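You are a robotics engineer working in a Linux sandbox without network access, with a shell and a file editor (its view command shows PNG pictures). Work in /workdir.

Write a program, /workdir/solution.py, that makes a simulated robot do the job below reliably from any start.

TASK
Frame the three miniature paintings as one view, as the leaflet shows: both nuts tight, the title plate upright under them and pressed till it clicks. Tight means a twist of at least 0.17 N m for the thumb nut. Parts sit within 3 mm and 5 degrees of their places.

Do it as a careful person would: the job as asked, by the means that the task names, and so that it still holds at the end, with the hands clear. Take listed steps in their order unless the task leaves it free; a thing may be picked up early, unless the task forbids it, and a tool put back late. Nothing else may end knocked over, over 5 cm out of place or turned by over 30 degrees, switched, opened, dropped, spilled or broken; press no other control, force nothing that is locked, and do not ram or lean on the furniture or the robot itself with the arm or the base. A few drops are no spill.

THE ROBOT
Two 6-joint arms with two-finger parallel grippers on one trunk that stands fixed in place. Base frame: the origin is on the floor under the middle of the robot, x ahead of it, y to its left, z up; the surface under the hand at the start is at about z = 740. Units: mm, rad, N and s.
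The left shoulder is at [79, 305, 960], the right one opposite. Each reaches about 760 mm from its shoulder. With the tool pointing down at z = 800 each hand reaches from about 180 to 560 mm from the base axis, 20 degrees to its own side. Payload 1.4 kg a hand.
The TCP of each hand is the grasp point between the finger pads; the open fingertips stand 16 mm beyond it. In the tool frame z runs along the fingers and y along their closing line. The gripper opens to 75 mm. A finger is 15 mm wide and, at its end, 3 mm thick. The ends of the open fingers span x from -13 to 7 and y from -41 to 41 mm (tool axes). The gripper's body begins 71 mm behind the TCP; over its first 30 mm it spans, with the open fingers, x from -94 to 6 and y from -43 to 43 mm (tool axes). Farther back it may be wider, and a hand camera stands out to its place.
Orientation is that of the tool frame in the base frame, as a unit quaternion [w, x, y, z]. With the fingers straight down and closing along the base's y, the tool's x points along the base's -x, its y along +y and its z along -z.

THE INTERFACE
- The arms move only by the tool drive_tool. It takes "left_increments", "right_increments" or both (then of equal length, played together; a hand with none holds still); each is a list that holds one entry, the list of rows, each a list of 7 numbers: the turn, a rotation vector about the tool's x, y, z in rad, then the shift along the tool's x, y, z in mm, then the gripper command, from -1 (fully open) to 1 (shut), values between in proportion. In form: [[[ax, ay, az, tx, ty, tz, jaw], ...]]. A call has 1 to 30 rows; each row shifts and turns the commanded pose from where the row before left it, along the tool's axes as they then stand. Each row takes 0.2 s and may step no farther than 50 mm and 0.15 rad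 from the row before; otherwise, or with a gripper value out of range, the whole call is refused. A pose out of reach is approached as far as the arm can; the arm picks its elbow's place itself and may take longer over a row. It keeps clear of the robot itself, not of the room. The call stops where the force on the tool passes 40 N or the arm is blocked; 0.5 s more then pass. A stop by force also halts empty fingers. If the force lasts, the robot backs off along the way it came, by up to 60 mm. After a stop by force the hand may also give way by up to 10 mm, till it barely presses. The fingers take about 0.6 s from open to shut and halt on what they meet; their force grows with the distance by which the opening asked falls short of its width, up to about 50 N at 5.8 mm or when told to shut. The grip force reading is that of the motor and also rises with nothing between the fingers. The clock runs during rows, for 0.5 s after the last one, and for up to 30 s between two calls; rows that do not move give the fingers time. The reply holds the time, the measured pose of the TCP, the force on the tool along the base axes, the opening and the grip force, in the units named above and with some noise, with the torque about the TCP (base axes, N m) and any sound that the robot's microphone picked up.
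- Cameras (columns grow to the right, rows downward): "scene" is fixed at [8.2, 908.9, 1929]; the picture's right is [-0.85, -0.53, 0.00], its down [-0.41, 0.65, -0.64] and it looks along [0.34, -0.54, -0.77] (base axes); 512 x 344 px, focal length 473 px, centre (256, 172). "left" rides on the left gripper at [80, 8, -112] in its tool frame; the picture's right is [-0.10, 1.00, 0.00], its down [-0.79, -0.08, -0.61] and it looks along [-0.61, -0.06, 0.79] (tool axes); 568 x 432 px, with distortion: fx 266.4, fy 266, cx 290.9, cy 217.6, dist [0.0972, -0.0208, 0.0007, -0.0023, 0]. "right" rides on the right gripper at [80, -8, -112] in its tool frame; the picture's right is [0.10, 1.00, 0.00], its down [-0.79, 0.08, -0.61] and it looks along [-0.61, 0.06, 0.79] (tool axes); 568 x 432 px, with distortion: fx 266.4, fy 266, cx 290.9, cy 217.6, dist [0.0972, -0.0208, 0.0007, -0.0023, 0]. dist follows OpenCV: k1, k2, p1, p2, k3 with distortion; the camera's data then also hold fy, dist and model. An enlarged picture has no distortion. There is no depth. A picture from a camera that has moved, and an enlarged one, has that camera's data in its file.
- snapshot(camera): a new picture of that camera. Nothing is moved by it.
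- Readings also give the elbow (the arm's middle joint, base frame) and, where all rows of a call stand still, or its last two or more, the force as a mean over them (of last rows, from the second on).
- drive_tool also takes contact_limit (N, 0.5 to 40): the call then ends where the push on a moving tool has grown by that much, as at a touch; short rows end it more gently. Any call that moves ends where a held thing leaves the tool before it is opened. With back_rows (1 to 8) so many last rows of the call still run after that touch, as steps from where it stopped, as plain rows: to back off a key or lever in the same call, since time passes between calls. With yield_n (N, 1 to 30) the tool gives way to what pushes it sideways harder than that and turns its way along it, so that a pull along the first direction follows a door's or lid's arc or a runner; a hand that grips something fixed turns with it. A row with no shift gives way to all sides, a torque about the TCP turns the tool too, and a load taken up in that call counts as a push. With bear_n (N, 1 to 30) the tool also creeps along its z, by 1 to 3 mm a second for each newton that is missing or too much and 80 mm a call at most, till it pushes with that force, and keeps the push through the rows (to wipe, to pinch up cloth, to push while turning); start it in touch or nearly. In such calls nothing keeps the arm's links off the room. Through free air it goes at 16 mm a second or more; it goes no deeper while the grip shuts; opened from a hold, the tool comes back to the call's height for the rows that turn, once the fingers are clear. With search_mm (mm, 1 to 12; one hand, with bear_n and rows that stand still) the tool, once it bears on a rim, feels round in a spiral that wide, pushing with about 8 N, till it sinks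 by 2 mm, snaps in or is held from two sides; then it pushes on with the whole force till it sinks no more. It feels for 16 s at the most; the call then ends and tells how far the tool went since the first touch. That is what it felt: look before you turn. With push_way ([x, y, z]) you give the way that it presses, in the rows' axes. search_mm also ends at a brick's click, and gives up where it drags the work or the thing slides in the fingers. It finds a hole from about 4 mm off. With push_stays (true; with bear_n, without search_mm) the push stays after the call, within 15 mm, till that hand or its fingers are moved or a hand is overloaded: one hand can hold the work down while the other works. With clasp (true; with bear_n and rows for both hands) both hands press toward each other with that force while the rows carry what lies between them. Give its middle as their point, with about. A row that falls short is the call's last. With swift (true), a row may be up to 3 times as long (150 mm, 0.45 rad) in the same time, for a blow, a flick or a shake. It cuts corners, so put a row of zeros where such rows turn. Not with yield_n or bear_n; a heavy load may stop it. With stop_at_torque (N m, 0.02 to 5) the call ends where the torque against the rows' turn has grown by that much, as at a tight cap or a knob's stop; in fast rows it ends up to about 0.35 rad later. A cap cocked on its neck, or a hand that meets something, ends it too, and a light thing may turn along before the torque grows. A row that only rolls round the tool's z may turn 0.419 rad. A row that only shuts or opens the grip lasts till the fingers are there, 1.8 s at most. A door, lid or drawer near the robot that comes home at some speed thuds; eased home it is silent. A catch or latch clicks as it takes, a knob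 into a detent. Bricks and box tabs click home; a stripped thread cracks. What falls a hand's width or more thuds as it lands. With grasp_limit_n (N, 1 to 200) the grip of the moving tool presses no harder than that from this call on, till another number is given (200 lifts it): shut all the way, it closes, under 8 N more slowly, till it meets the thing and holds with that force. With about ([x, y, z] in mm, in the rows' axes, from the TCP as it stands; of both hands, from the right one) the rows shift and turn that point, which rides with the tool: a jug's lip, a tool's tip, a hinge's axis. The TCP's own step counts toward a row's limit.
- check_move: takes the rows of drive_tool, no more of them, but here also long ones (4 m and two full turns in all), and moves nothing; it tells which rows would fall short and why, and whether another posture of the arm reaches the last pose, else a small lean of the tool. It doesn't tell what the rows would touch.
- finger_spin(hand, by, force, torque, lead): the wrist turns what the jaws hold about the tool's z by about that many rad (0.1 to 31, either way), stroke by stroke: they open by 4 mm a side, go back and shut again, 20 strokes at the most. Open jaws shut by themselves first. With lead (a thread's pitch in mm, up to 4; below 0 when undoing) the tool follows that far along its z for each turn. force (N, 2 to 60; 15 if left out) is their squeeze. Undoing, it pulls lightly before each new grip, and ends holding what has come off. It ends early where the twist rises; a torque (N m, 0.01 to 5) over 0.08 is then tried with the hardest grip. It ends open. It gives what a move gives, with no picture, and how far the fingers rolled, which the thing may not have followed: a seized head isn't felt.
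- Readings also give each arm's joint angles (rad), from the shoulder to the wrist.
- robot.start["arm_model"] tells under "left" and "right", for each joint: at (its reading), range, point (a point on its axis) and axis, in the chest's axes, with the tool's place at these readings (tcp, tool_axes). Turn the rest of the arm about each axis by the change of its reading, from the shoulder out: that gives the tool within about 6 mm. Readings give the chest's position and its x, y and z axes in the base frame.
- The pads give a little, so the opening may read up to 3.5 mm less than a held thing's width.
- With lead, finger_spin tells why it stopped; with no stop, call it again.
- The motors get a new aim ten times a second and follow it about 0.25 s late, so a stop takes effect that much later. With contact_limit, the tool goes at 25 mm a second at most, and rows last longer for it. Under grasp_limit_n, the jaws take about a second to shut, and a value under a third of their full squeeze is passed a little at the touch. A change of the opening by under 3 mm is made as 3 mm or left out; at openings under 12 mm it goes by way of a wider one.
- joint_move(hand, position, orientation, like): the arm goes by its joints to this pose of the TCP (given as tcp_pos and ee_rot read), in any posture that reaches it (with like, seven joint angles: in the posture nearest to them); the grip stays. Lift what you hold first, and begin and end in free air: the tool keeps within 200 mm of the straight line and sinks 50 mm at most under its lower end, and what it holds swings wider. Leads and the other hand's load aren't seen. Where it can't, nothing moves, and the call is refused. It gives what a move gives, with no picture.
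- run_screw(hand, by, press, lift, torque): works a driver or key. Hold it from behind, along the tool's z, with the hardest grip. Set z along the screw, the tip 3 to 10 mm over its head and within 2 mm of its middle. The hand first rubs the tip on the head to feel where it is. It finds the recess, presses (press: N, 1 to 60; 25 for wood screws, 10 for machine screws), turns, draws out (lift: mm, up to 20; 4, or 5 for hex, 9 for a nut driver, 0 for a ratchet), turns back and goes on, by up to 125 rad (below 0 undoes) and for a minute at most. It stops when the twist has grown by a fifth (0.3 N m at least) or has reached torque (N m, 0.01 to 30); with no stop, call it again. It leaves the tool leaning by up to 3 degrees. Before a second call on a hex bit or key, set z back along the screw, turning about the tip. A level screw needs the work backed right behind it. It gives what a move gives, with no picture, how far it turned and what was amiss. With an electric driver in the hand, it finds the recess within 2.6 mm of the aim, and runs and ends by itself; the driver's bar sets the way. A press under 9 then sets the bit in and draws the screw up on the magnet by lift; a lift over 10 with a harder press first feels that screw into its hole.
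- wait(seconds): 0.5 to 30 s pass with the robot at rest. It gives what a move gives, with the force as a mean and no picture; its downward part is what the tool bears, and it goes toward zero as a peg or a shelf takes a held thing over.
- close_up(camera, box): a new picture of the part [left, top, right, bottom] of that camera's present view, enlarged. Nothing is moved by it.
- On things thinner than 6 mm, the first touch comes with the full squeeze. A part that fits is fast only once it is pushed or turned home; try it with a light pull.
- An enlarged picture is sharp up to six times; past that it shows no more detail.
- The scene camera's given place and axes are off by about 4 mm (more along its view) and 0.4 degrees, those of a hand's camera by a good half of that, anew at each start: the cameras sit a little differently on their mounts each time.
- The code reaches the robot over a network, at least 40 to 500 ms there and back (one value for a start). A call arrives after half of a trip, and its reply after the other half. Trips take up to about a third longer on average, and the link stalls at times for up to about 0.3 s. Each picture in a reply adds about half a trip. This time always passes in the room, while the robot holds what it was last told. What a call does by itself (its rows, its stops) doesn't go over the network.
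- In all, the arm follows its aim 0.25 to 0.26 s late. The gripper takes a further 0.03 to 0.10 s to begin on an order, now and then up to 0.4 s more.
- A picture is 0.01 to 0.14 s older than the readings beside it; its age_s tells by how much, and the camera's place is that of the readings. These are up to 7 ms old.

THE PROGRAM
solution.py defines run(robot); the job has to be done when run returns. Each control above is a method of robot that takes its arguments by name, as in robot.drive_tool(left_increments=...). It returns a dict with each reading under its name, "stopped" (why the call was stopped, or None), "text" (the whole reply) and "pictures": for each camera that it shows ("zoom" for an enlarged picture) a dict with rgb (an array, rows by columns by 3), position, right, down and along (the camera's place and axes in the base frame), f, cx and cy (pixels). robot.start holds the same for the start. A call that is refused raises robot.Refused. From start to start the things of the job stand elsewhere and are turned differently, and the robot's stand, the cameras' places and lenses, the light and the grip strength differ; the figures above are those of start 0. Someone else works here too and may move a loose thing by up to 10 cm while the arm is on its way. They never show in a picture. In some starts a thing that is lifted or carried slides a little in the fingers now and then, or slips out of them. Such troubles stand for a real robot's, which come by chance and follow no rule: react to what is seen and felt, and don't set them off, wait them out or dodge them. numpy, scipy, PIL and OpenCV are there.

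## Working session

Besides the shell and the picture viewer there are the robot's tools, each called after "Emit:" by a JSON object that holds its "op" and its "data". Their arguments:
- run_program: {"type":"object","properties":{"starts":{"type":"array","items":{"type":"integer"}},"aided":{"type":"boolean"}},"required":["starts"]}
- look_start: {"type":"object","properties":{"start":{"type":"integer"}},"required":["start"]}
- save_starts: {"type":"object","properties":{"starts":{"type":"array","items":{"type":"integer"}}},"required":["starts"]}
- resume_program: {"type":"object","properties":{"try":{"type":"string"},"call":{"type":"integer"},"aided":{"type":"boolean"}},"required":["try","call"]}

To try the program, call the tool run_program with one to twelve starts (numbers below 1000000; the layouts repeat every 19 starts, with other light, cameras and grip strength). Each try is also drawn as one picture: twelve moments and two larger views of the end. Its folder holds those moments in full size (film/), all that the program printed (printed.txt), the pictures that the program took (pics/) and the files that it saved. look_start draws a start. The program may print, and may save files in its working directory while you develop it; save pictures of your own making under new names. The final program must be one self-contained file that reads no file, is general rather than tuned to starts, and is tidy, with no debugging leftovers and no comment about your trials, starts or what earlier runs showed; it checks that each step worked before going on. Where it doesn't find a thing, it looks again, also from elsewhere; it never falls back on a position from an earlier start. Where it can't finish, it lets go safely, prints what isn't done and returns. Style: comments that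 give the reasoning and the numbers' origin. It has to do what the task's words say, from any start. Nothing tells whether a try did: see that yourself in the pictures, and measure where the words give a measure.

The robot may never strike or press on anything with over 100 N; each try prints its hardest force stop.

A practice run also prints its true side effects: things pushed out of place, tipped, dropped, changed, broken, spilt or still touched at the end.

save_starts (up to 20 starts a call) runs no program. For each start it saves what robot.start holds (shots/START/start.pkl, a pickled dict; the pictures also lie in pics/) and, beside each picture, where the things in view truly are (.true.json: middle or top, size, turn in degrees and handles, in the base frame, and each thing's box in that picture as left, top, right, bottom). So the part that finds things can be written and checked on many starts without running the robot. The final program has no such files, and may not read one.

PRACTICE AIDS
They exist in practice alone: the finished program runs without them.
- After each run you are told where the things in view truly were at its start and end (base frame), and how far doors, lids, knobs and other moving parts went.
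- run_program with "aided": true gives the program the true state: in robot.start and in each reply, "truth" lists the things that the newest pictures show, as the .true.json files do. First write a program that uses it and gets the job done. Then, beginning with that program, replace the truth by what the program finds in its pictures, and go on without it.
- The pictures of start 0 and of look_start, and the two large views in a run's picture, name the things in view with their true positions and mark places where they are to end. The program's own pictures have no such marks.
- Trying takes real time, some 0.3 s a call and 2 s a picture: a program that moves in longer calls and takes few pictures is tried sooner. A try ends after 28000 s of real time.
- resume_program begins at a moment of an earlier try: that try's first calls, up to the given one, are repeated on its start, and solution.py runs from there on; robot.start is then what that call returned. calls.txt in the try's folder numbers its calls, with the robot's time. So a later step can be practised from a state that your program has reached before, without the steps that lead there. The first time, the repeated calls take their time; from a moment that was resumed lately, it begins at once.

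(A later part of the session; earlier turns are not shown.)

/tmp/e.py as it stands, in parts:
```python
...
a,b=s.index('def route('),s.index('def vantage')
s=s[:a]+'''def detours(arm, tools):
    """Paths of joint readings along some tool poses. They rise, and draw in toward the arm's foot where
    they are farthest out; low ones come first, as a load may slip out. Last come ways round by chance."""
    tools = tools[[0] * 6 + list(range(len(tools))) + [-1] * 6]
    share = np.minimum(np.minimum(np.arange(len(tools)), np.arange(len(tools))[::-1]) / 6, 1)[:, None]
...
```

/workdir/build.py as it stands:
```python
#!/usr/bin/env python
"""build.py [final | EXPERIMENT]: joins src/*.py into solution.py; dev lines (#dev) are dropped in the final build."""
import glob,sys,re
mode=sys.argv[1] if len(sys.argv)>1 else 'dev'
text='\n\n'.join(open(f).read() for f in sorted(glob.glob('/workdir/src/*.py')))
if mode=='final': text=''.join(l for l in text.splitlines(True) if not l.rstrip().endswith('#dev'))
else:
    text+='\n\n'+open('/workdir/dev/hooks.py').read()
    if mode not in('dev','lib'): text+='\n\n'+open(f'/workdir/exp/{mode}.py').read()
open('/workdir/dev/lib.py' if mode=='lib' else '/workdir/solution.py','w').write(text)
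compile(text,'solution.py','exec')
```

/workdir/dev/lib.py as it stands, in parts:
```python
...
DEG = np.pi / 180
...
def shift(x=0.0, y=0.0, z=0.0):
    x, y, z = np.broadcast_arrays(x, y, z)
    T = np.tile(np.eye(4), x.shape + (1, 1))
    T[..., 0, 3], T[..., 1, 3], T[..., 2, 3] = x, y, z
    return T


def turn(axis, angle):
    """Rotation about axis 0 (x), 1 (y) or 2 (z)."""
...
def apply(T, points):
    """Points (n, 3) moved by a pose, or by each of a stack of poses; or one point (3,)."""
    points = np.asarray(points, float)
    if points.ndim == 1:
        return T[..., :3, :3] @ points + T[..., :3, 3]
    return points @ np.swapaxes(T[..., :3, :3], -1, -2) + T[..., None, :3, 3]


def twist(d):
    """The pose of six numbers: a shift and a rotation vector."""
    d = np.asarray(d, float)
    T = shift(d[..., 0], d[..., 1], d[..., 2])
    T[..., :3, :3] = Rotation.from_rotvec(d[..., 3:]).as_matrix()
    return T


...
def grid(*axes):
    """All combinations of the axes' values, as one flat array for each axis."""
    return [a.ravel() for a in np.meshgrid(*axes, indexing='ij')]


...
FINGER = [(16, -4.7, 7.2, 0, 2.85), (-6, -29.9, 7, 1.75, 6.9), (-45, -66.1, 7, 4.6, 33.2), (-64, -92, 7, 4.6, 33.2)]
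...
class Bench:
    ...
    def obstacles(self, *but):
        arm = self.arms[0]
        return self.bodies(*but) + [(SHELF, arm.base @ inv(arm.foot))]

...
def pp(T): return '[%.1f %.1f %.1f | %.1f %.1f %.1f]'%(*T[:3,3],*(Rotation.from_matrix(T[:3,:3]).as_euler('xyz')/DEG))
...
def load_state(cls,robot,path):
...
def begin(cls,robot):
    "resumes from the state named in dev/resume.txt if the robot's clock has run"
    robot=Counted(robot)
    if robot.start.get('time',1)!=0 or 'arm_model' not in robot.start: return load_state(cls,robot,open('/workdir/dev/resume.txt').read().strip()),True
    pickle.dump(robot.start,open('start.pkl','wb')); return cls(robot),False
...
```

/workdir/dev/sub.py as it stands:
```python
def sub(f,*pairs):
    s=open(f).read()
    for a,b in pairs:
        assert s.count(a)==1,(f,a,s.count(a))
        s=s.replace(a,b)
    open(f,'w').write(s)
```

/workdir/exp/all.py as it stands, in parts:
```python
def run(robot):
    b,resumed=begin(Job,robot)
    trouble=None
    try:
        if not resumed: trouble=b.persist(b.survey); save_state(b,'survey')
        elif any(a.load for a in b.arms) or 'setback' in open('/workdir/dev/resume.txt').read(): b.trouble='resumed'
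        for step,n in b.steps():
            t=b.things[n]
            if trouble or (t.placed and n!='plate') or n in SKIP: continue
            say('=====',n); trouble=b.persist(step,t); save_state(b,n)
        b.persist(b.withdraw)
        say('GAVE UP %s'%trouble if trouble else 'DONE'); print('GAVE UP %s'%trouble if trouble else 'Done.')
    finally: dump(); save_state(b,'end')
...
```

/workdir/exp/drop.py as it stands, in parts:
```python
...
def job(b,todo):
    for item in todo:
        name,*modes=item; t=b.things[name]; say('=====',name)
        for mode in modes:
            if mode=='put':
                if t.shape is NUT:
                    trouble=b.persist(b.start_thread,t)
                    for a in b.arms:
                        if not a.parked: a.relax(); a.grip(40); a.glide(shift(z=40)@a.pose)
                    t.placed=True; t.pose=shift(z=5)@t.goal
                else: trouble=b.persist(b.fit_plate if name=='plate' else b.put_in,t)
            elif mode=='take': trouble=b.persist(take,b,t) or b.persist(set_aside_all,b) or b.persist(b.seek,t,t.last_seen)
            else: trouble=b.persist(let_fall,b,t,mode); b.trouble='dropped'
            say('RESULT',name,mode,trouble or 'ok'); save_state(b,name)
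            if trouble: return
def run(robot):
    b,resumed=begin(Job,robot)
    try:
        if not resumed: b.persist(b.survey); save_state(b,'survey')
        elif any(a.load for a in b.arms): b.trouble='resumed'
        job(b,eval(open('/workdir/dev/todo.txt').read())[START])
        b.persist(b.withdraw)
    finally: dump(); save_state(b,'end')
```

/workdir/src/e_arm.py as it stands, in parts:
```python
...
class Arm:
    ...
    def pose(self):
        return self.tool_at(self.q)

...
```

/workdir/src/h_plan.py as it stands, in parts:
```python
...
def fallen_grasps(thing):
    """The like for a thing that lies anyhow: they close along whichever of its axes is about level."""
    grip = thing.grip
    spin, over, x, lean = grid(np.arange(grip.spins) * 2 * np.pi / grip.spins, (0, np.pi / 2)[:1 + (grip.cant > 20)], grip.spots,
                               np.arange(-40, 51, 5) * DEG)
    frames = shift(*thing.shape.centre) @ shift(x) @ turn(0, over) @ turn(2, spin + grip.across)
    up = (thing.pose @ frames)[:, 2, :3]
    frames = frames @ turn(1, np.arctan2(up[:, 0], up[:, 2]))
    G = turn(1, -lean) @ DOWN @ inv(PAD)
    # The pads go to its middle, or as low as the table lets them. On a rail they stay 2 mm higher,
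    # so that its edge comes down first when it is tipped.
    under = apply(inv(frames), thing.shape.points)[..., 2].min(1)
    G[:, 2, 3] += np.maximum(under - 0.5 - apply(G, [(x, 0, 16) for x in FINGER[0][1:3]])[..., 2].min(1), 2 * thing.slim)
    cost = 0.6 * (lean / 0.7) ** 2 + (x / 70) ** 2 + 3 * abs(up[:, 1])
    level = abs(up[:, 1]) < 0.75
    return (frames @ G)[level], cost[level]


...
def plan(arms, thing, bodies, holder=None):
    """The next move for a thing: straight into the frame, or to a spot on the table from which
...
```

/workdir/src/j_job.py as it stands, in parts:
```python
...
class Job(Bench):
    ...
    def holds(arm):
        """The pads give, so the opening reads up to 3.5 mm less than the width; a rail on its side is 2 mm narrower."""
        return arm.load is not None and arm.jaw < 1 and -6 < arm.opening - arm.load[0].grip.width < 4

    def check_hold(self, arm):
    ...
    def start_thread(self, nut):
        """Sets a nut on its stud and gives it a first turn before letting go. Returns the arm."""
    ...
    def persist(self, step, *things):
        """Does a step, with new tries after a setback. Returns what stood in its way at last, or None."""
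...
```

```bash
cd /workdir; cat src/i_bench.py; cat src/d_shapes.py
```

```text
# ---------------------------------------------------------------------------------------------
# The bench: what is known of it, how the arms get about on it and how they look at it.

class Setback(Exception):
    """A step did not come out as meant; it may be tried again."""


# Survey poses, from an arm's foot: bearing (degrees, outward), distance, height, lean (degrees).
# At that height the hand passes over the parts, and at that distance it stays short of the leaflet.
PARK = (55, 240, 20, -5)
SURVEY = [(40, 420, 0, 22), (8, 420, 0, 22), (-25, 420, 0, 22), (-55, 400, 0, 15), (-50, 250, 20, -5), (0, 250, 20, -5)]
SECOND_SURVEY = [(60, 400, 0, 15), (25, 340, 20, 25), (-10, 440, 0, 30), (-40, 440, 0, 30), (-70, 340, 20, 15), (-25, 280, 20, 5)]


class Bench:
    def __init__(self, robot):
        self.arms = [Arm(robot, name) for name in ('left', 'right')]
        self.things = all_things()
        self.leaflet = self.rest = None  # their poses; the rest counts on its own once the plate is off it
        self.setbacks, self.trouble = 0, None  # how many there were, and the last one until it is put right

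    def bodies(self, *but):
        """All that is known to stand or lie on the table, but for these things."""
        fixed = [(shape, T) for shape, T in ((BOARD, HERE), (LEAFLET, self.leaflet), (REST, self.rest)) if T is not None]
        return fixed + [(t.shape, t.pose) for t in self.things.values() if t.pose is not None and t not in but]

    def obstacles(self, *but):
        arm = self.arms[0]
        return self.bodies(*but) + [(SHELF, arm.base @ inv(arm.foot))]

    # ----- getting about

    @staticmethod
    def station(arm, bearing, distance, height, lean):
        return arm.base @ turn(2, bearing * DEG * arm.outward) @ shift(distance, 0, height) @ turn(1, -lean * DEG) @ DOWN

    def park(self, arm):
        if not arm.parked:
            self.go(arm, self.station(arm, *PARK))
            arm.parked = True

    def go(self, arm, goal, jaw=None):
        arm.jaw = arm.jaw if jaw is None else jaw
        path = route(arm, goal, self.obstacles(*(arm.load or ())[:1]))
        if path is None:
            raise Setback('no free way for the %s arm' % arm.name)
        arm.bias = np.zeros(6)
        trouble = arm.follow(path, 32 if arm.load else 46, rest=1)
        if trouble:
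            raise Setback('the %s arm was stopped: %s' % (arm.name, trouble))

    def travel(self, arm, goal, jaw=None):
        """One arm works at a time; the other waits out of its way."""
        self.park(self.arms[arm is self.arms[0]])
        self.go(arm, goal, jaw)

    # ----- the first look round

    def sweep(self, arm, stations):
        """Pictures from these stations. After each setback they lie a little elsewhere, and so does the glare."""
        views = []
        for bearing, *rest in stations:
            self.travel(arm, self.station(arm, bearing + 8 * np.sin(GOLDEN_ANGLE * self.setbacks), *rest), 75)
            views.append(arm.snapshot())
        return views

    def sight_board(self, arm, view, wide):
        """Fits the board in a view and lets the arm's model learn from it."""
        tool, others = arm.tool_at(arm.place(view).q), self.bodies()[1:]
        zoom = view.f / arm.lens.f
        starts = search(view, BOARD, HERE, planar(24, 3, np.arange(-6, 7, 2) * DEG), blur=3 * zoom) if wide else [HERE]
        reaches = np.geomspace(20 * zoom, 3, 5).round()
        fit = max((refine([view], BOARD, HERE, [15] * 3 + [0.07] * 3, others, tool, start, reaches) for start in starts),
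                  key=lambda f: f.support, default=Fit(HERE))
        show_fit(fit, 'board')  #dev
        say('sight', '%.2f %d' % (fit.score, fit.support), pp(fit.pose))  #dev
        if fit.score > 0.35 and fit.support > 40:
            arm.learn(view, fit, tool)

    def find_board(self, arm, views):
        """Sets the arm's frame by the board."""
        table, stand, errors = TableMap([arm.place(v) for v in views], (50, 0), (550, 300), 8), arm.stand, arm.errors.copy()
        for score, T in table.match(table.share('card', 'wood'), table.share('table'), (342, 170), np.arange(-24, 25, 4) * DEG, 3):
            arm.stand, arm.errors, arm.sightings = inv(T) @ stand, errors.copy(), []
            for view in best_views([arm.place(v) for v in views], BOARD, HERE, 5):
                self.sight_board(arm, view, len(arm.sightings) < 2)
            say('board %.2f' % score, len(arm.sightings), pp(arm.foot @ inv(arm.base)))  #dev
            if len(arm.sightings) >= 2 and np.sort(arm.misfit)[1] < 5:
                return True
        arm.stand, arm.errors, arm.sightings = stand, errors, []
        return False

    def board_views(self, arm):
        """Close views of the board. With the hand rolled far both ways, they tell the wrist's errors apart."""
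        near_end = np.clip(arm.base[0, 3] / 2, -90, 90)
        points = np.stack(grid(near_end + np.arange(-90, 91, 30), np.arange(-80, 81, 40), [BOARD_TOP]), -1)
        for rolls in (-70, -90), (-20, 0, 20), (70, 90):
            pose = vantage(arm, points, self.obstacles(), rolls)
            if pose is not None:
                self.travel(arm, arm.within_reach(shift(z=max((90 if arm.sightings else 120) - pose[2, 3], 0)) @ pose))
                yield arm.close_up(points, 1.5)

    def survey(self):
        """Finds the board with each hand's camera, then the leaflet, then the parts."""
        views, self.things, self.leaflet = {}, all_things(), None
        for arm in self.arms:
            arm.forget()
        for arm in self.arms:
            views[arm] = self.sweep(arm, SURVEY)
            arm.table_green = np.median([table_chroma(view)[0] for view in views[arm]])
            if not arm.fit_fingers(arm.close_up(apply(arm.pose, np.concatenate(finger_hulls(75)[::3])), masked=False)):
                arm.fit_fingers(arm.view(views[arm][1].picture, masked=False))
            self.park(arm)
        found = [arm for arm in self.arms if self.find_board(arm, views[arm])]
        for arm in self.arms:
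            if not found:
                views[arm] += self.sweep(arm, SECOND_SURVEY)
                found = [arm] * self.find_board(arm, views[arm])
        if not found:
            raise Setback('the board was not found')
        for arm in self.arms:
            if arm not in found:
                arm.stand = found[0].base @ inv(found[0].foot) @ arm.foot
        self.leaflet = find_leaflet([arm.place(v) for arm in found for v in views[arm]])
        if self.leaflet is None:
            raise Setback('the leaflet was not found')
        for arm in self.arms[::-1]:
            for view in self.board_views(arm):
                views[arm].append(view)
                if arm in found:
                    self.sight_board(arm, view, True)
            if arm not in found and not self.find_board(arm, views[arm]):
                raise Setback('the %s camera did not find the board' % arm.name)
            say('misfit', arm.misfit)  #dev
        views = [arm.place(v) for arm in self.arms for v in views[arm]]
        self.leaflet = refine(views, LEAFLET, self.leaflet, [6, 6, 0.3, 0.003, 0.003, 0.02], gap=12).pose
        if self.find_parts(views) < 0.45:
            self.find_parts(views + [view for arm in self.arms for view in self.sweep(arm, SECOND_SURVEY)])
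        for kind in 'rail', 'nut':  # of two like parts, the one lying more to the left goes to the left
            left, right = self.things['left ' + kind], self.things['right ' + kind]
            if left.pose is not None and right.pose is not None and left.pose[0, 3] > right.pose[0, 3]:
                left.pose, right.pose = right.pose, left.pose

    # ----- finding the parts

    def find_parts(self, views):
        """Looks for all parts in a map made from these views. Returns the lowest of their scores."""
        for view in views:
            view.hide([apply(inv(view.arm.place(view).pose) @ self.leaflet, LEAFLET.solids[0].points)], 2)
        table, scores, things = TableMap(views), [], list(self.things.values())
        for thing in things:
            thing.pose = None
        # In the sun the yellow painting and the plate's rest look alike, so the surer of the two chooses first.
        things[2:4] = sorted(things[2:4], key=lambda thing: -locate(thing, views, table, self.bodies()).score)
        for thing in things:
            fit = locate(thing, views, table, self.bodies())
            scores.append(fit.score)
            say('find', thing.name, '%.2f' % fit.score, fit.pose is not None and pp(fit.pose))  #dev
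            if fit.score > 0.35:
                # Lettering cannot be read from afar; until it is, the plate is taken to face the robot.
                up = fit.pose[0, 0] if thing.grip is PLATE_GRIP else uprightness(views, thing, fit.pose)
                thing.pose = fit.pose @ HALF_TURN if up < 0 else fit.pose
        self.sort_long_rails(things, views)
        return min(scores)

    def sort_long_rails(self, sought, views):
        """The long rails differ by the label alone, so one may have been taken for the other."""
        rails = plain, marked = self.things['plain rail'], self.things['marked rail']
        fresh = [rail in sought and rail.pose is not None for rail in rails]
        contrast = [label_contrast(views, rail.pose) if new else np.nan for rail, new in zip(rails, fresh)]
        say('labels', np.array(contrast))  #dev
        if np.isfinite(contrast).all():
            if contrast[0] > contrast[1]:
                plain.pose, marked.pose = marked.pose, plain.pose
        elif not plain.placed and (contrast[0] > 0.33 or contrast[1] < 0.17):
            plain.pose, marked.pose = marked.pose if fresh[1] else None, plain.pose if fresh[0] else None

    def nearest_arm(self, place):
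        return min(self.arms, key=lambda arm: length(arm.base[:2, 3] - place[:2]))

    def look_round(self, around):
        """Pictures of a place, one by one, then sets of pictures of the whole table."""
        arm, last = self.nearest_arm(around), []
        points = np.stack(grid(*[c + np.arange(-120, 121, 40) for c in around[:2]], [10]), -1)
        for rolls in (0, -45, 45), (-90, -45), (45, 90):
            pose = vantage(arm, points, self.obstacles(), rolls, last)
            if pose is not None:
                self.travel(arm, pose, 75)
                last = [arm.snapshot()]
                yield last, (330, 330)
        for stations, arm in itertools.product((SURVEY, SECOND_SURVEY), (arm, self.arms[arm is self.arms[0]])):
            yield self.sweep(arm, stations), np.add((720, 470), abs(around[:2]))

    def examine(self, thing, T, eye):
        """Looks closely, from two sides, at what an eye saw at T. Returns the thing's fit there, and the views."""
        arm, others, views = self.nearest_arm(T[:3, 3]), self.bodies(thing), []
        pose = laid(thing.shape, shift(z=12) @ T @ shift(*-thing.shape.centre), others, eye)
        points = np.concatenate([apply(shift(*d) @ pose, skin(thing.shape)) for d in 16 * np.vstack([np.eye(3), -np.eye(3)[:2]])])
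        for _ in range(2):
            tool = vantage(arm, points, self.obstacles(thing) + [(thing.shape, shift(z=15) @ pose)], unlike=views)
            if tool is not None:
                self.travel(arm, tool, 75)
                views.append(arm.close_up(points))
        note_examine(thing, views, T, eye, others)  #dev
        fit = how_it_lies(thing, views, T, eye, others)
        show_lie(thing, fit)  #dev
        return fit, views

    def seek(self, thing, around):
        """Looks for a thing that is not where it was thought, and sees how it lies."""
        thing.pose, thing.last_seen, thing.just_found = None, around, True
        if thing.grip in PLATE_GRIPS:  # from near by, its brass shows better than its pale rest
            thing.grip, thing.size, thing.colours = END_GRIP if thing.shape is PLATE else PLATE_GRIP, (48, 14), ('brass',)
        best, witnesses, tried = Fit(None), [], []
        for number, (views, reach) in enumerate(self.look_round(around)):
            # A find counts by its colours and by its edges, each 0.7 if all is well. In poor light neither is.
            good, enough = 0.5, max(0.5 - 0.04 * number, 0.3)
            for score, T in likely_places(thing, views, self.bodies(), around, reach)[:3]:
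                say('likely %.2f' % score, pp(T))  #dev
                promising = best.score < good and np.sqrt(0.7 * score) > max(enough, 1.2 * best.score)
                if promising and all(length((T - other)[:2, 3]) > 15 for other in tried):
                    tried.append(T)
                    eye = min((view.pose[:3, 3] for view in views), key=lambda eye: length(eye - T[:3, 3]))
                    fit, close = self.examine(thing, T, eye)
                    fit.score = np.sqrt(fit.score * score)
                    if fit.score > best.score:
                        best, witnesses = fit, close
            if best.score >= enough:
                thing.pose = best.pose
                if tilt(thing.pose) < 0.4:
                    self.sort_long_rails([thing], witnesses)
                if thing.pose is not None:
                    return
                best = Fit(None)
        raise Setback('the %s was not found' % thing.name)

    def look(self, arm, thing, slack):
        """Fits a thing, which should be near the fingers, in a close picture."""
        spots = apply(thing.pose, skin(thing.shape))
        spots = spots[length(spots - apply(arm.pose, (0, 0, 30))) < 130]
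        if not len(spots):
            return Fit(thing.pose), None
        view = arm.close_up(np.concatenate([spots + d for d in np.vstack([np.eye(3)[:2], -np.eye(3)[:2]]) * (slack + 2)]))
        fit = fit_near(view, thing.shape, thing.pose, self.bodies(thing), slack, [8, 8, 3, 0.01, 0.01, 0.15], level_frame(thing.pose))
        if fit.outlines:
            # One picture tells little of distance: bright rims blur, which puts things 0.8 mm too low on
            # average and 3 mm in harsh light. So most of a small difference in height is not believed.
            middle = fit.outlines[0].points.mean(0)
            off = apply(fit.pose, middle)[2] - apply(thing.pose, middle)[2] + 0.8
            fit.pose = slid(fit.pose, view.pose[:3, 3], apply(fit.pose, middle), 0.8 - np.clip(0.7 * off, -2.5, 2.5))
        show_fit(fit, thing.name)  #dev
        say('look', thing.name, '%.2f %d' % (fit.score, fit.support), pp(inv(thing.pose) @ fit.pose))  #dev
        return fit, view
# ---------------------------------------------------------------------------------------------
# The things, as measured in close pictures. Each has its origin in the middle of its underside.

# The board's x runs from the left painting to the right one, its y from the title to the sky.
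BOARD_TOP, SEAT = 14.0, 14.8  # the board's edge, and the level at which parts lie on it
STUD_X, STUD_TOP, DOWEL_Y, DOWEL_TOP = 140.0, 47.6, 54.0, 37.0
BLOCK_X, BLOCK_TOP = 76.0, 22.3


def board_shape():
    solids = [box(0, 0, (341.7, 169.9), 0, 5.7, 'wood', 0.5), box(0, 0, (302, 130), 5.7, BOARD_TOP, 'card')]
    solids += [box(k * BLOCK_X, 0, (49.2, 29.2), BOARD_TOP, BLOCK_TOP, 'wood', 1.5) for k in (-1, 0, 1)]
    for i in (-1, 1):
        solids.append(peg(i * STUD_X, 0, (5.4, 5.4, 3.4), (BOARD_TOP, STUD_TOP - 2, STUD_TOP), 'brass'))
        for j in (-1, 1):
            solids += [peg(i * STUD_X, j * DOWEL_Y, (7.6, 7.6, 5.4), (BOARD_TOP, DOWEL_TOP - 2.5, DOWEL_TOP), 'wood'),
                       box(i * 159.3, j * 58.2, (15.6, 46), 5.7, 12.3, 'wood', 0.5),
                       box(i * 136.3, j * 73.3, (30, 15.6), 5.7, 12.3, 'wood', 0.5),
                       peg(i * 159, j * 73, 6, (12.3, 12.8), 'steel')]
    return Shape(solids, [block((-171, -85, 0), (171, 85, BOARD_TOP))] +
                 [block(s.points.min(0), s.points.max(0)) for s in solids if s.points[:, 2].max() > BOARD_TOP])


BOARD = board_shape()

RAIL_WIDTH, RAIL_HEIGHT, LAP = 22.0, 20.0, 10.0


def hole(x, width, *levels):
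    """The mouths of a hole: in a top face at the first level, and in an underside at the second."""
    return [peg(x, 0, width, (z - 0.5 * k, z + 0.05 * k), 'hole') for z, k in zip(levels, (1, -1))]


def long_rail(marked):
    solids = [box(0, 0, (302, RAIL_WIDTH), 0, LAP, 'rail'), box(0, 0, (258, RAIL_WIDTH), LAP, RAIL_HEIGHT, 'rail')]
    solids += hole(-STUD_X, 9, LAP, 0) + hole(STUD_X, 9, LAP, 0)
    if marked:
        solids += [box(0, 0, (24, 15), 19.5, RAIL_HEIGHT + 0.1, 'white')] + hole(-17, 5, RAIL_HEIGHT) + hole(17, 5, RAIL_HEIGHT)
    return Shape(solids)


PLAIN_RAIL, MARKED_RAIL = long_rail(False), long_rail(True)
SHORT_RAIL = Shape([box(0, 0, (130, RAIL_WIDTH), LAP, RAIL_HEIGHT, 'rail'), box(0, 0, (86, RAIL_WIDTH), 0, LAP, 'rail')] +
                   hole(0, 6.8, RAIL_HEIGHT, 0) + hole(-DOWEL_Y, 9, RAIL_HEIGHT, LAP) + hole(DOWEL_Y, 9, RAIL_HEIGHT, LAP))
# The green painting's sky has the table's hue, so only brightness marks its edges.
PAINTINGS = {paint: Shape([box(0, 0, (70, 50), 0, 16, paint)] + [box(0, 18, (70, 14), 15.9, 16.05, 'sky')] * (paint == 'green'))
             for paint in ('yellow', 'blue', 'green')}
NUT = Shape([peg(0, 0, (21.9, 23, 23, 21.8), (4, 5.3, 12.2, 13.95), 'brass', 24), peg(0, 0, 14, (0.04, 4), 'brass', 24)] +
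            [peg(0, 0, width, levels, 'mirror', 24) for width, levels in ((21.8, (13, 14)), (21.8, (3.95, 5)), (13.9, (0, 1)))] +
            hole(0, 6.7, 14, 0))
THREAD, PITCH = 6.0, 1.0  # a nut drops onto its stud until it is this far from the rail
# The plate shares its rest's frame, so that its pins end 10 mm over its origin.
REST = Shape([box(0, 0, (70, 40), 0, 4.3, 'wood', 0.5), box(0, 0, (54, 10.8), 4.3, 16, 'wood', 0.5)])
PLATE = Shape([box(0, 0, (47.9, 14.8), 16, 20, 'brass')] + [peg(x, 0, 4, (10, 16), 'brass') for x in (-17, 17)])
PLATE_ON_REST = Shape(REST.solids + PLATE.solids[:1])

# What the faces show, as on the leaflet, in a few brush strokes: colour, width, x and y of both ends.
# Each comes with half the size of the face's plain middle, and with its ground colour.
WHITE, RED, LEAVES, BARK, INK = (175, 170, 170), (140, 45, 35), (25, 65, 35), (65, 50, 30), (70, 65, 55)
MOTIFS = dict(
    # A pale sky, the sun, a house, its roof, a corner of the sea.
    yellow=((33, 23), (165, 130, 20), [((155, 150, 85), 30, -35, 20.5, 35, 19), (WHITE, 11, -16.5, 14.5, -16.5, 14.5),
                                       (WHITE, 9, 4, -1, 11, -1), (RED, 4, 3, 5, 13, 5), (RED, 5, 8, 6.5, 8, 6.5),
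                                       ((40, 90, 180), 5, 32, 2, 35, -2)]),
    # The sky, a boat's sails and hull, the two shores.
    blue=((33, 23), (30, 70, 150), [((100, 140, 185), 30, -45, 19, 45, 19), (WHITE, 4, -4, -6, -2.5, 9),
                                    (WHITE, 5, 3, -6, -1.5, 4), (RED, 4, -5, -11, 5, -11),
                                    ((165, 150, 30), 8, -37, -9, -29, -25), ((30, 100, 40), 8, 38, -6, 27, -25)]),
    # The sky and three trees.
    green=((33, 23), (35, 110, 45), [((115, 160, 125), 30, -45, 19, 45, 19), (LEAVES, 20, -17.5, 7, -17.5, 7),
                                     (LEAVES, 18, 1.5, 9, 1.5, 9), (LEAVES, 26, 20, 5, 20, 5), (BARK, 3, -17.5, -4, -17.5, -9),
                                     (BARK, 2, 1.5, -1, 1.5, -5), (BARK, 3, 20.5, -9, 20.5, -16)]),
    # The thick strokes of THE BAY.
    plate=((20, 5), (160, 130, 35), [(INK, 1, *ends) for ends in (
        (-15.2, -2.5, -15.2, 2.5), (-17, 2.5, -13.4, 2.5), (-11, -2.5, -11, 2.5), (-7.2, -2.5, -7.2, 2.5), (-4.5, -2.5, -4.5, 2.5),
        (2.8, -2.5, 2.8, 2.5), (5.6, 2, 6, -2), (10, 2.2, 12, -2.5), (13.3, 2.5, 15, -0.3), (15, -0.3, 15, -2.5))]))

# The leaflet stands like a tent; its origin is in the middle of its front foot.
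LEAFLET = Shape([Solid([(i * 211.5, y, z) for i in (-1, 1) for y, z in ((0, 0), (0, 2), (149, 262), (200, 0))], 'card')],
                [(turn(0, -30 * DEG) @ shift(0, 85, 151), np.array([215, 88, 154]))])
# The shelf that carries the arms, in the base frame, with the room around it that the robot keeps free.
SHELF = Shape([box(-22, 0, (420, 900), 822, 925, 'steel')] + [box(59, y, (130, 130), 905, 1010, 'steel') for y in (-305, 305)])

# A finger's sections from its tip back, in the tool's frame: z, x from, x to, y from, y to
# (y from the pad's face outward).
FINGER = [(16, -4.7, 7.2, 0, 2.85), (-6, -29.9, 7, 1.75, 6.9), (-45, -66.1, 7, 4.6, 33.2), (-64, -92, 7, 4.6, 33.2)]


def finger_hulls(opening):
    """Three hulls for each finger, the two tips first."""
    return [np.array([(x, side * (opening / 2 + y), z) for z, back, front, inner, outer in FINGER[k:k + 2]
                      for x in (back, front) for y in (inner, outer)])
            for k in range(len(FINGER) - 1) for side in (-1, 1)]


PAD = shift(1, 0, 10)  # the middle of the pads' ends, which do the gripping
GRIPPER_BODY = np.array(list(itertools.product((-94, 7), (-66, 66), (-59, -112))), float)
```

View /workdir/runs/037_start108/fits/576_lie_right_rail.jpg

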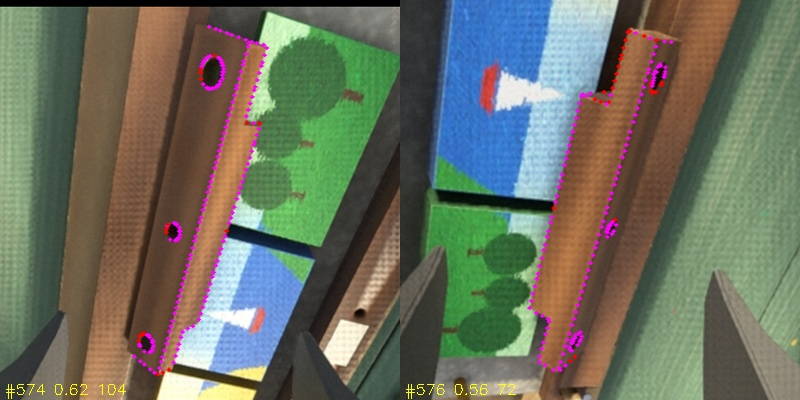

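```bash
cd /workdir; cp -r src bak/src_037post; cat > /tmp/e1.py <<'EOF'
import sys; sys.path.insert(0,'/workdir/dev')
from sub import sub
sub('/workdir/src/h_plan.py',
('''    """The like for a thing that lies anyhow: they close along whichever of its axes is about level."""
    grip = thing.grip
    spin, over, x, lean = grid(np.arange(grip.spins) * 2 * np.pi / grip.spins, (0, np.pi / 2)[:1 + (grip.cant > 20)], grip.spots,
                               np.arange(-40, 51, 5) * DEG)
    frames = shift(*thing.shape.centre) @ shift(x) @ turn(0, over) @ turn(2, spin + grip.across)
    up = (thing.pose @ frames)[:, 2, :3]
    frames = frames @ turn(1, np.arctan2(up[:, 0], up[:, 2]))
''','''    """The like for a thing that lies anyhow: they close along whichever of its axes is about level.
    For one that is wedged in there are dearer ones, which close on the level over its corners, or reach less deep."""
    grip = thing.grip
    spins, overs = np.arange(grip.spins) * 2 * np.pi / grip.spins, (0, np.pi / 2)[:1 + (grip.cant > 20)]
    spin, over, x, lean, askew, shallow = grid(spins, overs, grip.spots, np.arange(-40, 51, 5) * DEG, (0, 1), (0, 3))
    frames = shift(*thing.shape.centre) @ shift(x) @ turn(0, over) @ turn(2, spin + grip.across)
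    up = (thing.pose @ frames)[:, 2, :3]
    frames = frames @ turn(1, np.arctan2(up[:, 0], up[:, 2])) @ turn(0, -askew * np.arcsin(up[:, 1].clip(-1, 1)))
'''),
('''apply(G, [(x, 0, 16) for x in FINGER[0][1:3]])[..., 2].min(1), 2 * thing.slim)
    cost = 0.6 * (lean / 0.7) ** 2 + (x / 70) ** 2 + 3 * abs(up[:, 1])
    level = abs(up[:, 1]) < 0.75
    return (frames @ G)[level], cost[level]
''','''apply(G, [(x, 0, 16) for x in FINGER[0][1:3]])[..., 2].min(1), 2 * thing.slim + shallow)
    cost = 0.6 * (lean / 0.7) ** 2 + (x / 70) ** 2 + 3 * abs(up[:, 1]) + 5 * askew + 2 * shallow
    good = (abs(up[:, 1]) < 0.75) & (abs(up[:, 1]) >= 0.1 * askew)
    return (frames @ G)[good], cost[good]
'''))
EOF
./py /tmp/e1.py; ./build.py lib
cat > /tmp/t5.py <<'EOF'
import sys,glob; sys.path.insert(0,'/workdir/dev')
from lib import *
import lib,os
class R: start=None
def load(p):
    os.chdir('/tmp'); b=load_state(Job,R(),p); os.chdir('/workdir'); return b
def E(p,e): return shift(*p)@twist([0,0,0,0,0,e[2]*DEG])@turn(1,e[1]*DEG)@turn(0,e[0]*DEG)
b=load('/workdir/runs/037_start108/state/576_setback.pkl')
t=b.things['right rail']
for p,e in ([37.0,25.0,29.7],[-40.7,-.8,0]),([36.5,24.5,27.3],[41.5,.4,179.8]):
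    t.pose=E(p,e); t0=time.time(); m=plan(b.arms,t,b.obstacles(t)); print(m.arm and (m.arm.name,m.cost,m.taking,pp(t.pose@m.grasp),pp(m.to)),time.time()-t0)
EOF
export OMP_NUM_THREADS=1 OPENBLAS_NUM_THREADS=1; ./py /tmp/t5.py; grep -n -B3 "cannot be gripped" runs/036_start76/log.txt | cut -c1-200; ls runs/036_start76/state; cat src/e_arm.py | sed -n 1,252p
```

```text
('right', np.float64(10.009775197307796), np.float64(7.246409052306023), '[35.9 32.2 50.1 | 180.0 0.0 -0.7]', '[180.0 -165.0 0.6 | -3.0 0.0 -140.0]') 1.2877097129821777
('right', np.float64(16.002590024553342), np.float64(13.20836237161153), '[35.5 31.8 50.6 | 180.0 0.0 -0.6]', '[330.0 -165.0 0.1 | 0.0 0.0 60.0]') 1.5762050151824951
581-2015 #562 LIE right nut 0.29 [138.6 -70.9 50.8 | 93.2 22.8 1.3] tilt 93 TRUE [ 22.  76. -32.] yaw 90.0 tilt 90 0.29(1.00,93) 0.28(1.08,89) 0.23(1.00,95) 0.23(1.08,46) 0.19(1.08,43)
582-2015 #562 likely 0.50 [95.0 -80.0 0.0 | 0.0 0.0 0.0]
583-2016 #562 PLAN right nut None
584:2016 #562 SETBACK the right nut cannot be gripped where it lies 
--
591-2056 #571 likely 0.33 [145.0 -76.3 0.0 | 0.0 0.0 0.0]
592-2056 #571 likely 0.32 [110.0 -78.8 0.0 | 0.0 0.0 0.0]
593-2057 #571 PLAN right nut None
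594:2057 #571 SETBACK the right nut cannot be gripped where it lies 
042_survey.pkl
078_yellow_painting.pkl
102_blue_painting.pkl
143_green_painting.pkl
215_plain_rail.pkl
274_marked_rail.pkl
282_setback.pkl
327_left_rail.pkl
369_right_rail.pkl
487_left_nut.pkl
543_setback.pkl
562_setback.pkl
571_setback.pkl
611_setback.pkl
751_right_nut.pkl
819_plate.pkl
820_end.pkl
# ---------------------------------------------------------------------------------------------
# An arm, with a model of how its readings differ from the truth. The world frame is the
# board's: its origin on the table under the board's middle, x to the right, y away from the robot.

TABLE_HEIGHT = 740.0
OFFSETS, SAG, FOOT, MOUNT = slice(0, 6), slice(6, 12), slice(12, 18), slice(18, 24)
# Expected size of the errors. The joints' zero points are off, most at the wrist; joints sag
# (rad per N m); the foot's place is free, as the board defines the frame; the camera sits off.
ERROR_MEAN = np.r_[np.zeros(6), np.array([0, 0.03, 0.03, 0.3, 0.55, 0]) * DEG, np.zeros(12)]
ERROR_SPREAD = np.r_[np.array([0.3, 0.8, 0.8, 3, 3, 3]) * DEG, np.array([1e-3, 0.06, 0.06, 0.25, 0.3, 1e-3]) * DEG,
                     50, 50, 25, 0.3 * DEG, 0.9 * DEG, 5 * DEG, 2.4, 2.4, 2.4, [0.25 * DEG] * 3]
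UNEXPLAINED = np.diag([0.5] * 3 + [0.12 * DEG] * 3) ** 2  # what such a model leaves over, at the tool


class Arm:
    def __init__(self, robot, name):
        self.robot, self.name = robot, name
        start = robot.start
        model = start['arm_model'][name]
        chest = np.array(start['chest position']).round()
        self.foot = shift(*(chest + np.r_[model['point'][0][:2], model['point'][1][2]]))
        self.outward = np.sign(self.foot[1, 3])
        self.heard_snap = False
        self.take(start)
        self.aim = self.foot @ forward(self.q)  # the commanded pose, from which the rows count
        self.jaw = 75.0
        self.bias = np.zeros(6)  # what the joints are told beyond their aim, against friction and sag
        self.load = None  # the thing in the fingers and the grasp, as last seen
        self.taken = None  # the grasp as it was at first: with the thing squared by the pads, and without
        self.table_green = None  # the table's hue in this arm's camera
        self.mount = inv(self.aim) @ View(start['pictures'][name]).pose
        self.forget()
        self.lens = self.view(start['pictures'][name])  # the plain view, with the open fingers masked
        self.parked = False

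    # ----- readings and the error model

    def forget(self):
        self.stand = turn(2, np.pi / 2) @ shift(-500, 0, -TABLE_HEIGHT) @ self.foot  # until the board is found
        self.errors = ERROR_MEAN.copy()
        self.prior_mean, self.prior_info = ERROR_MEAN.copy(), np.diag(ERROR_SPREAD ** -2)
        self.sightings = []

    def take(self, reply):
        a, s = reply[self.name + '_joint angles'], -self.outward
        self.q = np.array([s * a[0], a[1], a[3], a[4], s * (np.pi / 2 - a[5]), -s * a[6]])
        self.opening = reply[self.name + '_opening']
        self.reply = reply
        self.heard_snap |= bool(re.search('heard.*(snap|click)', reply.get('text', '')))

    def tool_at(self, q, errors=None):
        e = self.errors if errors is None else errors
        return self.stand @ twist(e[FOOT]) @ forward(q + e[OFFSETS] + e[SAG] * weight_torques(q))

    def camera_in_tool(self, errors=None):
        return twist((self.errors if errors is None else errors)[MOUNT]) @ self.mount

    @property
    def pose(self):
        return self.tool_at(self.q)

    @property
    def base(self):
        return self.stand @ twist(self.errors[FOOT])

    def joints(self, T):
        """The readings at which the tool is truly at T, or as near as the joints allow."""
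        true = inverse(inv(self.base) @ T)[0]
        q = true - self.errors[OFFSETS] - self.errors[SAG] * weight_torques(true)
        return np.clip(unlocked(q), JOINT_LOW, JOINT_HIGH)

    def room(self, T):
        """How far poses are from the arm's limits: mm of stretch, a degree of a joint counting as 2."""
        q, stretch = inverse(inv(self.base) @ T)
        margin = np.minimum(*[np.minimum(v - JOINT_LOW, JOINT_HIGH - v) for v in (q, q - self.errors[OFFSETS])])
        return np.minimum(stretch, 2 * margin.min(-1) / DEG)

    def learn(self, view, fit, pivot):
        """Takes in a fit of the board, which truly lies at the origin, and refits the model."""
        info = np.linalg.inv(np.linalg.inv(fit.info + 1e-4 * np.eye(6)) + UNEXPLAINED)
        self.sightings.append((view.q, inv(fit.pose) @ view.pose, inv(view.pose) @ pivot, np.linalg.cholesky(info)))
        q, cameras, pivots, roots = (np.array(v) for v in zip(*self.sightings))

        def misfit(e):
            off = untwist(inv(cameras @ pivots) @ self.tool_at(q, e) @ self.camera_in_tool(e) @ pivots)
            return np.einsum('nij,ni->nj', roots, off)

        for turn_number in range(4):
            r = misfit(self.errors)
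            J = np.stack([misfit(self.errors + d) - r for d in np.diag(ERROR_SPREAD * 1e-4)], -1) / (ERROR_SPREAD * 1e-4)
            # From the second round on, a sighting that disagrees with the rest counts for little.
            trust = 1 / (1 + (turn_number > 0) * (r * r).sum(1) / 30)
            self.errors = self.errors - np.linalg.solve(
                np.einsum('n,nia,nib->ab', trust, J, J) + self.prior_info,
                np.einsum('n,nia,ni->a', trust, J, r) + self.prior_info @ (self.errors - self.prior_mean))
        self.misfit = length(misfit(self.errors))

    def fit_fingers(self, view):
        """Measures how the camera sits on the gripper from where the open fingers show."""
        fingers, tool = Shape([Solid(h, 'finger') for h in finger_hulls(view.opening)[:4]]), self.tool_at(view.q)
        fits = [refine([view], fingers, tool, ERROR_SPREAD[MOUNT], start=guess, reaches=(10, 6, 4, 3))
                for guess in search(view, fingers, tool, planar(9, 0.5), keep=2, blur=3)]
        fit = max(fits, key=lambda f: f.score, default=Fit(tool))
        show_fit(fit, 'fingers')  #dev
        if fit.score < 0.25:
            return False
        self.errors[MOUNT] = self.prior_mean[MOUNT] = untwist(inv(fit.pose) @ tool)
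        known = np.linalg.inv(fit.info + self.prior_info[MOUNT, MOUNT]) + np.diag([0.4] * 3 + [0] * 3) ** 2
        self.prior_info[MOUNT, MOUNT] = np.linalg.inv(known)
        return True

    # ----- pictures

    def place(self, view):
        view.pose = self.tool_at(view.q) @ self.camera_in_tool()
        return view

    def view(self, picture, masked=True):
        view = View(picture, self)
        self.q = view.q = inverse(inv(self.foot) @ view.pose @ inv(self.mount))[0]
        view.opening = self.opening
        if masked:
            to_camera = inv(self.camera_in_tool())
            view.hide([apply(to_camera, h) for h in finger_hulls(self.opening) + [GRIPPER_BODY]], 2 + view.f / 90)
        note_view(view)  #dev
        return self.place(view)

    def snapshot(self):
        return self.view(self.robot.snapshot(camera=self.name)['pictures'][self.name])

    def close_up(self, points, most=4.0, masked=True):
        """An enlarged picture of the part of the view that holds these points."""
        size = np.array([self.lens.width, self.lens.height], float)
        uv = np.clip(self.lens.pixels(apply(inv(self.pose @ self.camera_in_tool()), points)), 0, size)
        half = size / 2 * np.clip(((np.ptp(uv, axis=0) + 24) / size).max(), 1 / most, 0.8)
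        middle = np.clip((uv.min(0) + uv.max(0)) / 2, half, size - half)
        reply = self.robot.close_up(camera=self.name, box=np.r_[middle - half, middle + half].tolist())
        return self.view(reply['pictures']['zoom'], masked)

    # ----- motion

    def send(self, aims, jaws=None, **options):
        """Drives through commanded poses, one to a row. Returns why it stopped early, or None."""
        jaws = np.full(len(aims), self.jaw) if jaws is None else jaws
        self.parked = False
        aims = np.concatenate([[self.aim], aims])
        steps = untwist(inv(aims[:-1]) @ aims[1:])
        size = np.maximum(length(steps[:, :3]) / 49, length(steps[:, 3:]) / 0.147)  # in a row's limits
        counts = (size / (3 if options.get('swift') else 1) + 1).astype(int)
        aims = np.concatenate([a @ twist(np.arange(1, n + 1)[:, None] / n * step) for a, step, n in zip(aims, steps, counts)])
        jaws = np.repeat(jaws, counts)
        for i in range(0, len(aims), 30):
            part = aims[i:i + 30]
            steps = untwist(inv(np.concatenate([[self.aim], part[:-1]])) @ part)
            rows = np.c_[steps[:, 3:], steps[:, :3], 1 - np.clip(jaws[i:i + 30], 0, 75) / 37.5]
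            self.take(self.robot.drive_tool(**{self.name + '_increments': [rows.tolist()]}, **options))
            self.aim, self.jaw = part[-1], jaws[i:i + 30][-1]
            note_call(self, rows, options)  #dev
            short = re.search(r'out of reach.*short by ([\d.]+) mm', self.reply['text'])
            trouble = self.reply['stopped'] or (short and float(short[1]) > 4 and short[0])
            if trouble:  # the next rows then count from where the arm got to
                self.aim, self.bias = self.foot @ forward(self.q), np.zeros(6)
                return trouble
        return None

    def follow(self, path, speed=40.0, jaw=None, rest=0, **options):
        """Drives through a list of joint readings, `speed` mm a row at most, easing in and out."""
        path = np.vstack([inverse(inv(self.foot) @ self.aim)[0], path])
        path = np.vstack([np.linspace(a, b, int(abs(b - a).max() / 0.03) + 1, endpoint=False)
                          for a, b in zip(path, path[1:])] + [path[-1]])
        poses = forward(path)
        steps = untwist(inv(poses[:-1]) @ poses[1:])
        # 350 mm to the radian keeps a row's turn under the limit of 0.15 rad at any speed used.
        way = np.r_[0, np.cumsum(np.maximum(length(steps[:, :3]), 350 * length(steps[:, 3:])) + 1e-9)]
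        count = int(way[-1] / speed + 0.999) + 2 * (way[-1] > speed)
        pace = np.minimum(np.minimum(np.arange(count) + 1, count - np.arange(count)), 3) if count else np.ones(1)
        marks = np.r_[np.cumsum(pace) / pace.sum() * way[-1], [way[-1]] * rest]
        aims = self.foot @ forward(unlocked(np.stack([np.interp(marks, way, v) for v in path.T], -1)))
        return self.send(aims, None if jaw is None else np.full(len(aims), float(jaw)), **options)

    @property
    def target(self):
        """The true pose that the arm was last sent to."""
        return self.tool_at(inverse(inv(self.foot) @ self.aim)[0] - self.bias)

    def within_reach(self, T):
        """Poses that are too far out, drawn in toward the arm's foot."""
        for _ in range(2):
            short = np.maximum(3 - inverse(inv(self.base) @ T)[1], 0)
            way = unit((self.base[:3, 3] - T[..., :3, 3]) * [1, 1, 0]) * short[..., None]
            T = shift(way[..., 0], way[..., 1]) @ T
        return T

    def glide(self, *poses, speed=12.0, **options):
        """Moves in straight lines through true poses."""
        path = [a @ twist(np.linspace(0, 1, 9)[1:, None] * untwist(inv(a) @ b)) for a, b in zip((self.target,) + poses, poses)]
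        return self.follow(self.joints(np.concatenate(path)) + self.bias, speed, **options)

    def steer(self, poses, **options):
        """Drives through true poses, one to a row."""
        return self.send(self.foot @ forward(unlocked(self.joints(poses.reshape(-1, 4, 4)) + self.bias)), **options)

    def miss(self, T, points):
        """How far points of the tool are from where they are at T: the most sideways, and each in height."""
        off = apply(self.pose, points) - apply(T, points)
        return length(off[:, :2]).max(), off[:, 2]

    def height(self, T):
        """How much higher the pads are than at T."""
        return self.miss(T, [PAD[:3, 3]])[1][0]

    def miss_by(self, change):
        return length((forward(self.q + change) - forward(self.q))[:3, 3])

    def arrive(self, T, within, points=((0, 0, 10),), tries=4):
        """Comes down to T until these points of the tool are within so much, sideways and in height.
        Joints stick and then jump, so small nudges do not work. Coming down anew each time, they
        trail alike each time, and a further descent has none of them to turn round."""
        aside = 0
        for attempt in range(tries):
            if self.glide(shift(z=25 if aside > 8 else 10) @ T, T, speed=5):  # that far off, it is caught on something
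                return False
            aside, up = self.miss(T, points)
            say('arrive', (apply(self.pose, points) - apply(T, points)).mean(0), '%.1f' % aside)  #dev
            if aside < within[0] and abs(up.mean()) < within[1]:
                return True
            if attempt + 1 < tries:
                self.bias = self.bias + (0.7 if attempt else 1) * (self.joints(T) - self.q)
                self.bias /= max(abs(self.bias).max() / (6 * DEG), self.miss_by(self.bias) / 14, 1)  # in case it is blocked
        return False

    def push(self, T, force, point=(0, 0, 10), sway=0.0):
        """Pushes straight down with a point of a tool that is held up at T. Merely aiming lower
        would push outward, too, by half as much and more, and that jams.
        With a sway (mm) the hand circles and turns to and fro meanwhile, to feel for an opening.
        The soft arm drags a part along only while it presses lightly, so the push grows from nothing."""
        q = self.joints(T)
        lean = force_torques(q, point, self.base[:3, :3].T @ -UP * force) / STIFFNESS
        path = [q + lean / 2]
        if sway:
            angle, pads = np.arange(26) * 2 * np.pi / 7, shift(*apply(T, point))
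            circle = shift(sway * np.cos(angle), sway * np.sin(angle)) @ pads @ turn(2, sway / 200 * np.sin(1.4 * angle)) @ inv(pads) @ T
            path = self.joints(circle) + np.linspace(0, 1, len(angle))[:, None] * lean
        return self.send(self.foot @ forward(unlocked(np.vstack([path, q + lean, q + lean]) + self.bias)))

    def relax(self):
        """Stops pushing, so that the hand stays where it is when it lets go."""
        self.follow([self.q + self.bias / 2])

    def grip(self, opening, **options):
        """Opens or shuts the fingers; a row that does only this lasts until they are there."""
        self.send(self.aim[None], np.array([float(opening)]), **options)
```

```bash
cd /workdir; cat > /tmp/e2.py <<'EOF'
import sys; sys.path.insert(0,'/workdir/dev')
from sub import sub
sub('/workdir/src/j_job.py',
('''        """The pads give, so the opening reads up to 3.5 mm less than the width; a rail on its side is 2 mm narrower."""
        return arm.load is not None and arm.jaw < 1 and -6 < arm.opening - arm.load[0].grip.width < 4
''','''        """The pads give, so the opening reads up to 3.5 mm less than the width.
        A rail is 2 mm narrower on its side, and 8 mm wider over its corners."""
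        return arm.load is not None and arm.jaw < 1 and -6 < arm.opening - arm.load[0].grip.width < 8
'''))
sub('/workdir/exp/drop.py',
("trouble=b.persist(b.start_thread,t)","trouble=b.persist(lambda: (b.start_thread(t),None)[1])"),
("elif any(a.load for a in b.arms): b.trouble='resumed'","elif any(a.load for a in b.arms) or 'setback' in open('/workdir/dev/resume.txt').read(): b.trouble='resumed'"))
EOF
./py /tmp/e2.py; cat dev/todo.txt; cp dev/todo.txt bak/todo_037.txt
echo "{108:[('right rail','put'),('left nut',0,'put'),('right nut',0,'put'),('plate',0,'put')]}" > dev/todo.txt
echo /workdir/runs/037_start108/state/576_setback.pkl > dev/resume.txt; ./build.py drop
```

```text
{105:[('left rail',1,'take',2,'take'),('left nut',2,'take',2,'take')],
 106:[('right nut',2,'take',1,'take'),('right rail',2,'take')],
 107:[(n,'put') for n in ('yellow painting','blue painting','green painting','plain rail','marked rail','left rail','right rail')]+[('left nut',0,'put'),('right nut',0,'put'),('plate',0,'put')],
 108:[('yellow painting','put'),('blue painting',0,'put'),('green painting',0,'put'),('plain rail',0,'put'),('marked rail',0,'put'),('left rail',0,'put'),('right rail',0,'put'),('plate',0,'put')],
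 109:[('yellow painting',0,'put'),('blue painting',0,'put'),('green painting',0,'put'),('plain rail',0,'put'),('marked rail',0,'put'),('left rail',0,'put'),('right rail',0,'put'),('left nut',0,'put'),('right nut',0,'put'),('plate',0,'put')],
 110:[('yellow painting',0,'put'),('blue painting',0,'put'),('green painting',0,'put'),('plain rail',0,'put'),('marked rail',0,'put'),('left rail',0,'put'),('right rail',0,'put'),('left nut',0,'put'),('right nut',0,'put'),('plate',0,'put')]}
```

Emit:
{"op": "resume_program", "data": {"try": "037_start108", "call": 576, "aided": true}}

```text
start 108: the program ran to its end; ended at 1897 s after 287 calls; force stops 0; side effects: none; picture: runs/038_start108/film.png
truly, at the start (base frame, mm): miniature painting middle [487.0, 291.0, 748.0], turned -164.0 degrees; miniature painting middle [280.0, -267.0, 748.0], turned -52.0 degrees; miniature painting middle [229.0, 33.0, 748.0], turned -125.0 degrees; marked long frame rail middle [553.0, -666.0, 750.0], turned -78.0 degrees; long frame rail middle [586.0, 124.0, 750.0], turned -85.0 degrees; short frame rail middle [514.0, 74.0, 750.0], turned -84.0 degrees; short frame rail middle [289.0, -550.0, 750.0], turned -120.0 degrees; thumb nut middle [348.0, -154.0, 747.0], turned 23.0 degrees; thumb nut middle [384.0, 24.0, 747.0], turned -121.0 degrees; title plate middle [427.0, -492.0, 755.0], turned -93.0 degrees; backing board middle [480.0, -200.0, 767.0], turned -90.0 degrees; plate rest middle [427.0, -492.0, 748.0], turned -93.0 degrees
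truly, at the end (base frame, mm): miniature painting middle [480.0, -124.0, 763.0], turned -90.0 degrees; miniature painting middle [480.0, -201.0, 763.0], turned -90.0 degrees; miniature painting middle [479.0, -276.0, 763.0], turned -90.0 degrees; marked long frame rail middle [425.0, -200.0, 765.0], turned 90.0 degrees; long frame rail middle [534.0, -200.0, 765.0], turned -90.0 degrees; short frame rail middle [480.0, -61.0, 765.0], turned 0.0 degrees; short frame rail middle [479.0, -340.0, 765.0], turned 180.0 degrees; thumb nut middle [479.0, -341.0, 782.0], turned -180.0 degrees; thumb nut middle [480.0, -60.0, 787.0], turned 86.0 degrees; title plate middle [442.0, -151.0, 762.0], turned 90.0 degrees; plate rest middle [425.0, -490.0, 748.0], turned -93.0 degrees
Setback: the fingers missed the right nut.
Setback: the plate cannot be gripped where it lies.
Setback: the plate cannot be gripped where it lies.
Setback: the plate cannot be gripped where it lies.
Setback: the plate cannot be gripped where it lies.
Setback: the plate cannot be gripped where it lies.
Setback: the plate cannot be gripped where it lies.
Setback: the plate cannot be gripped where it lies.
```

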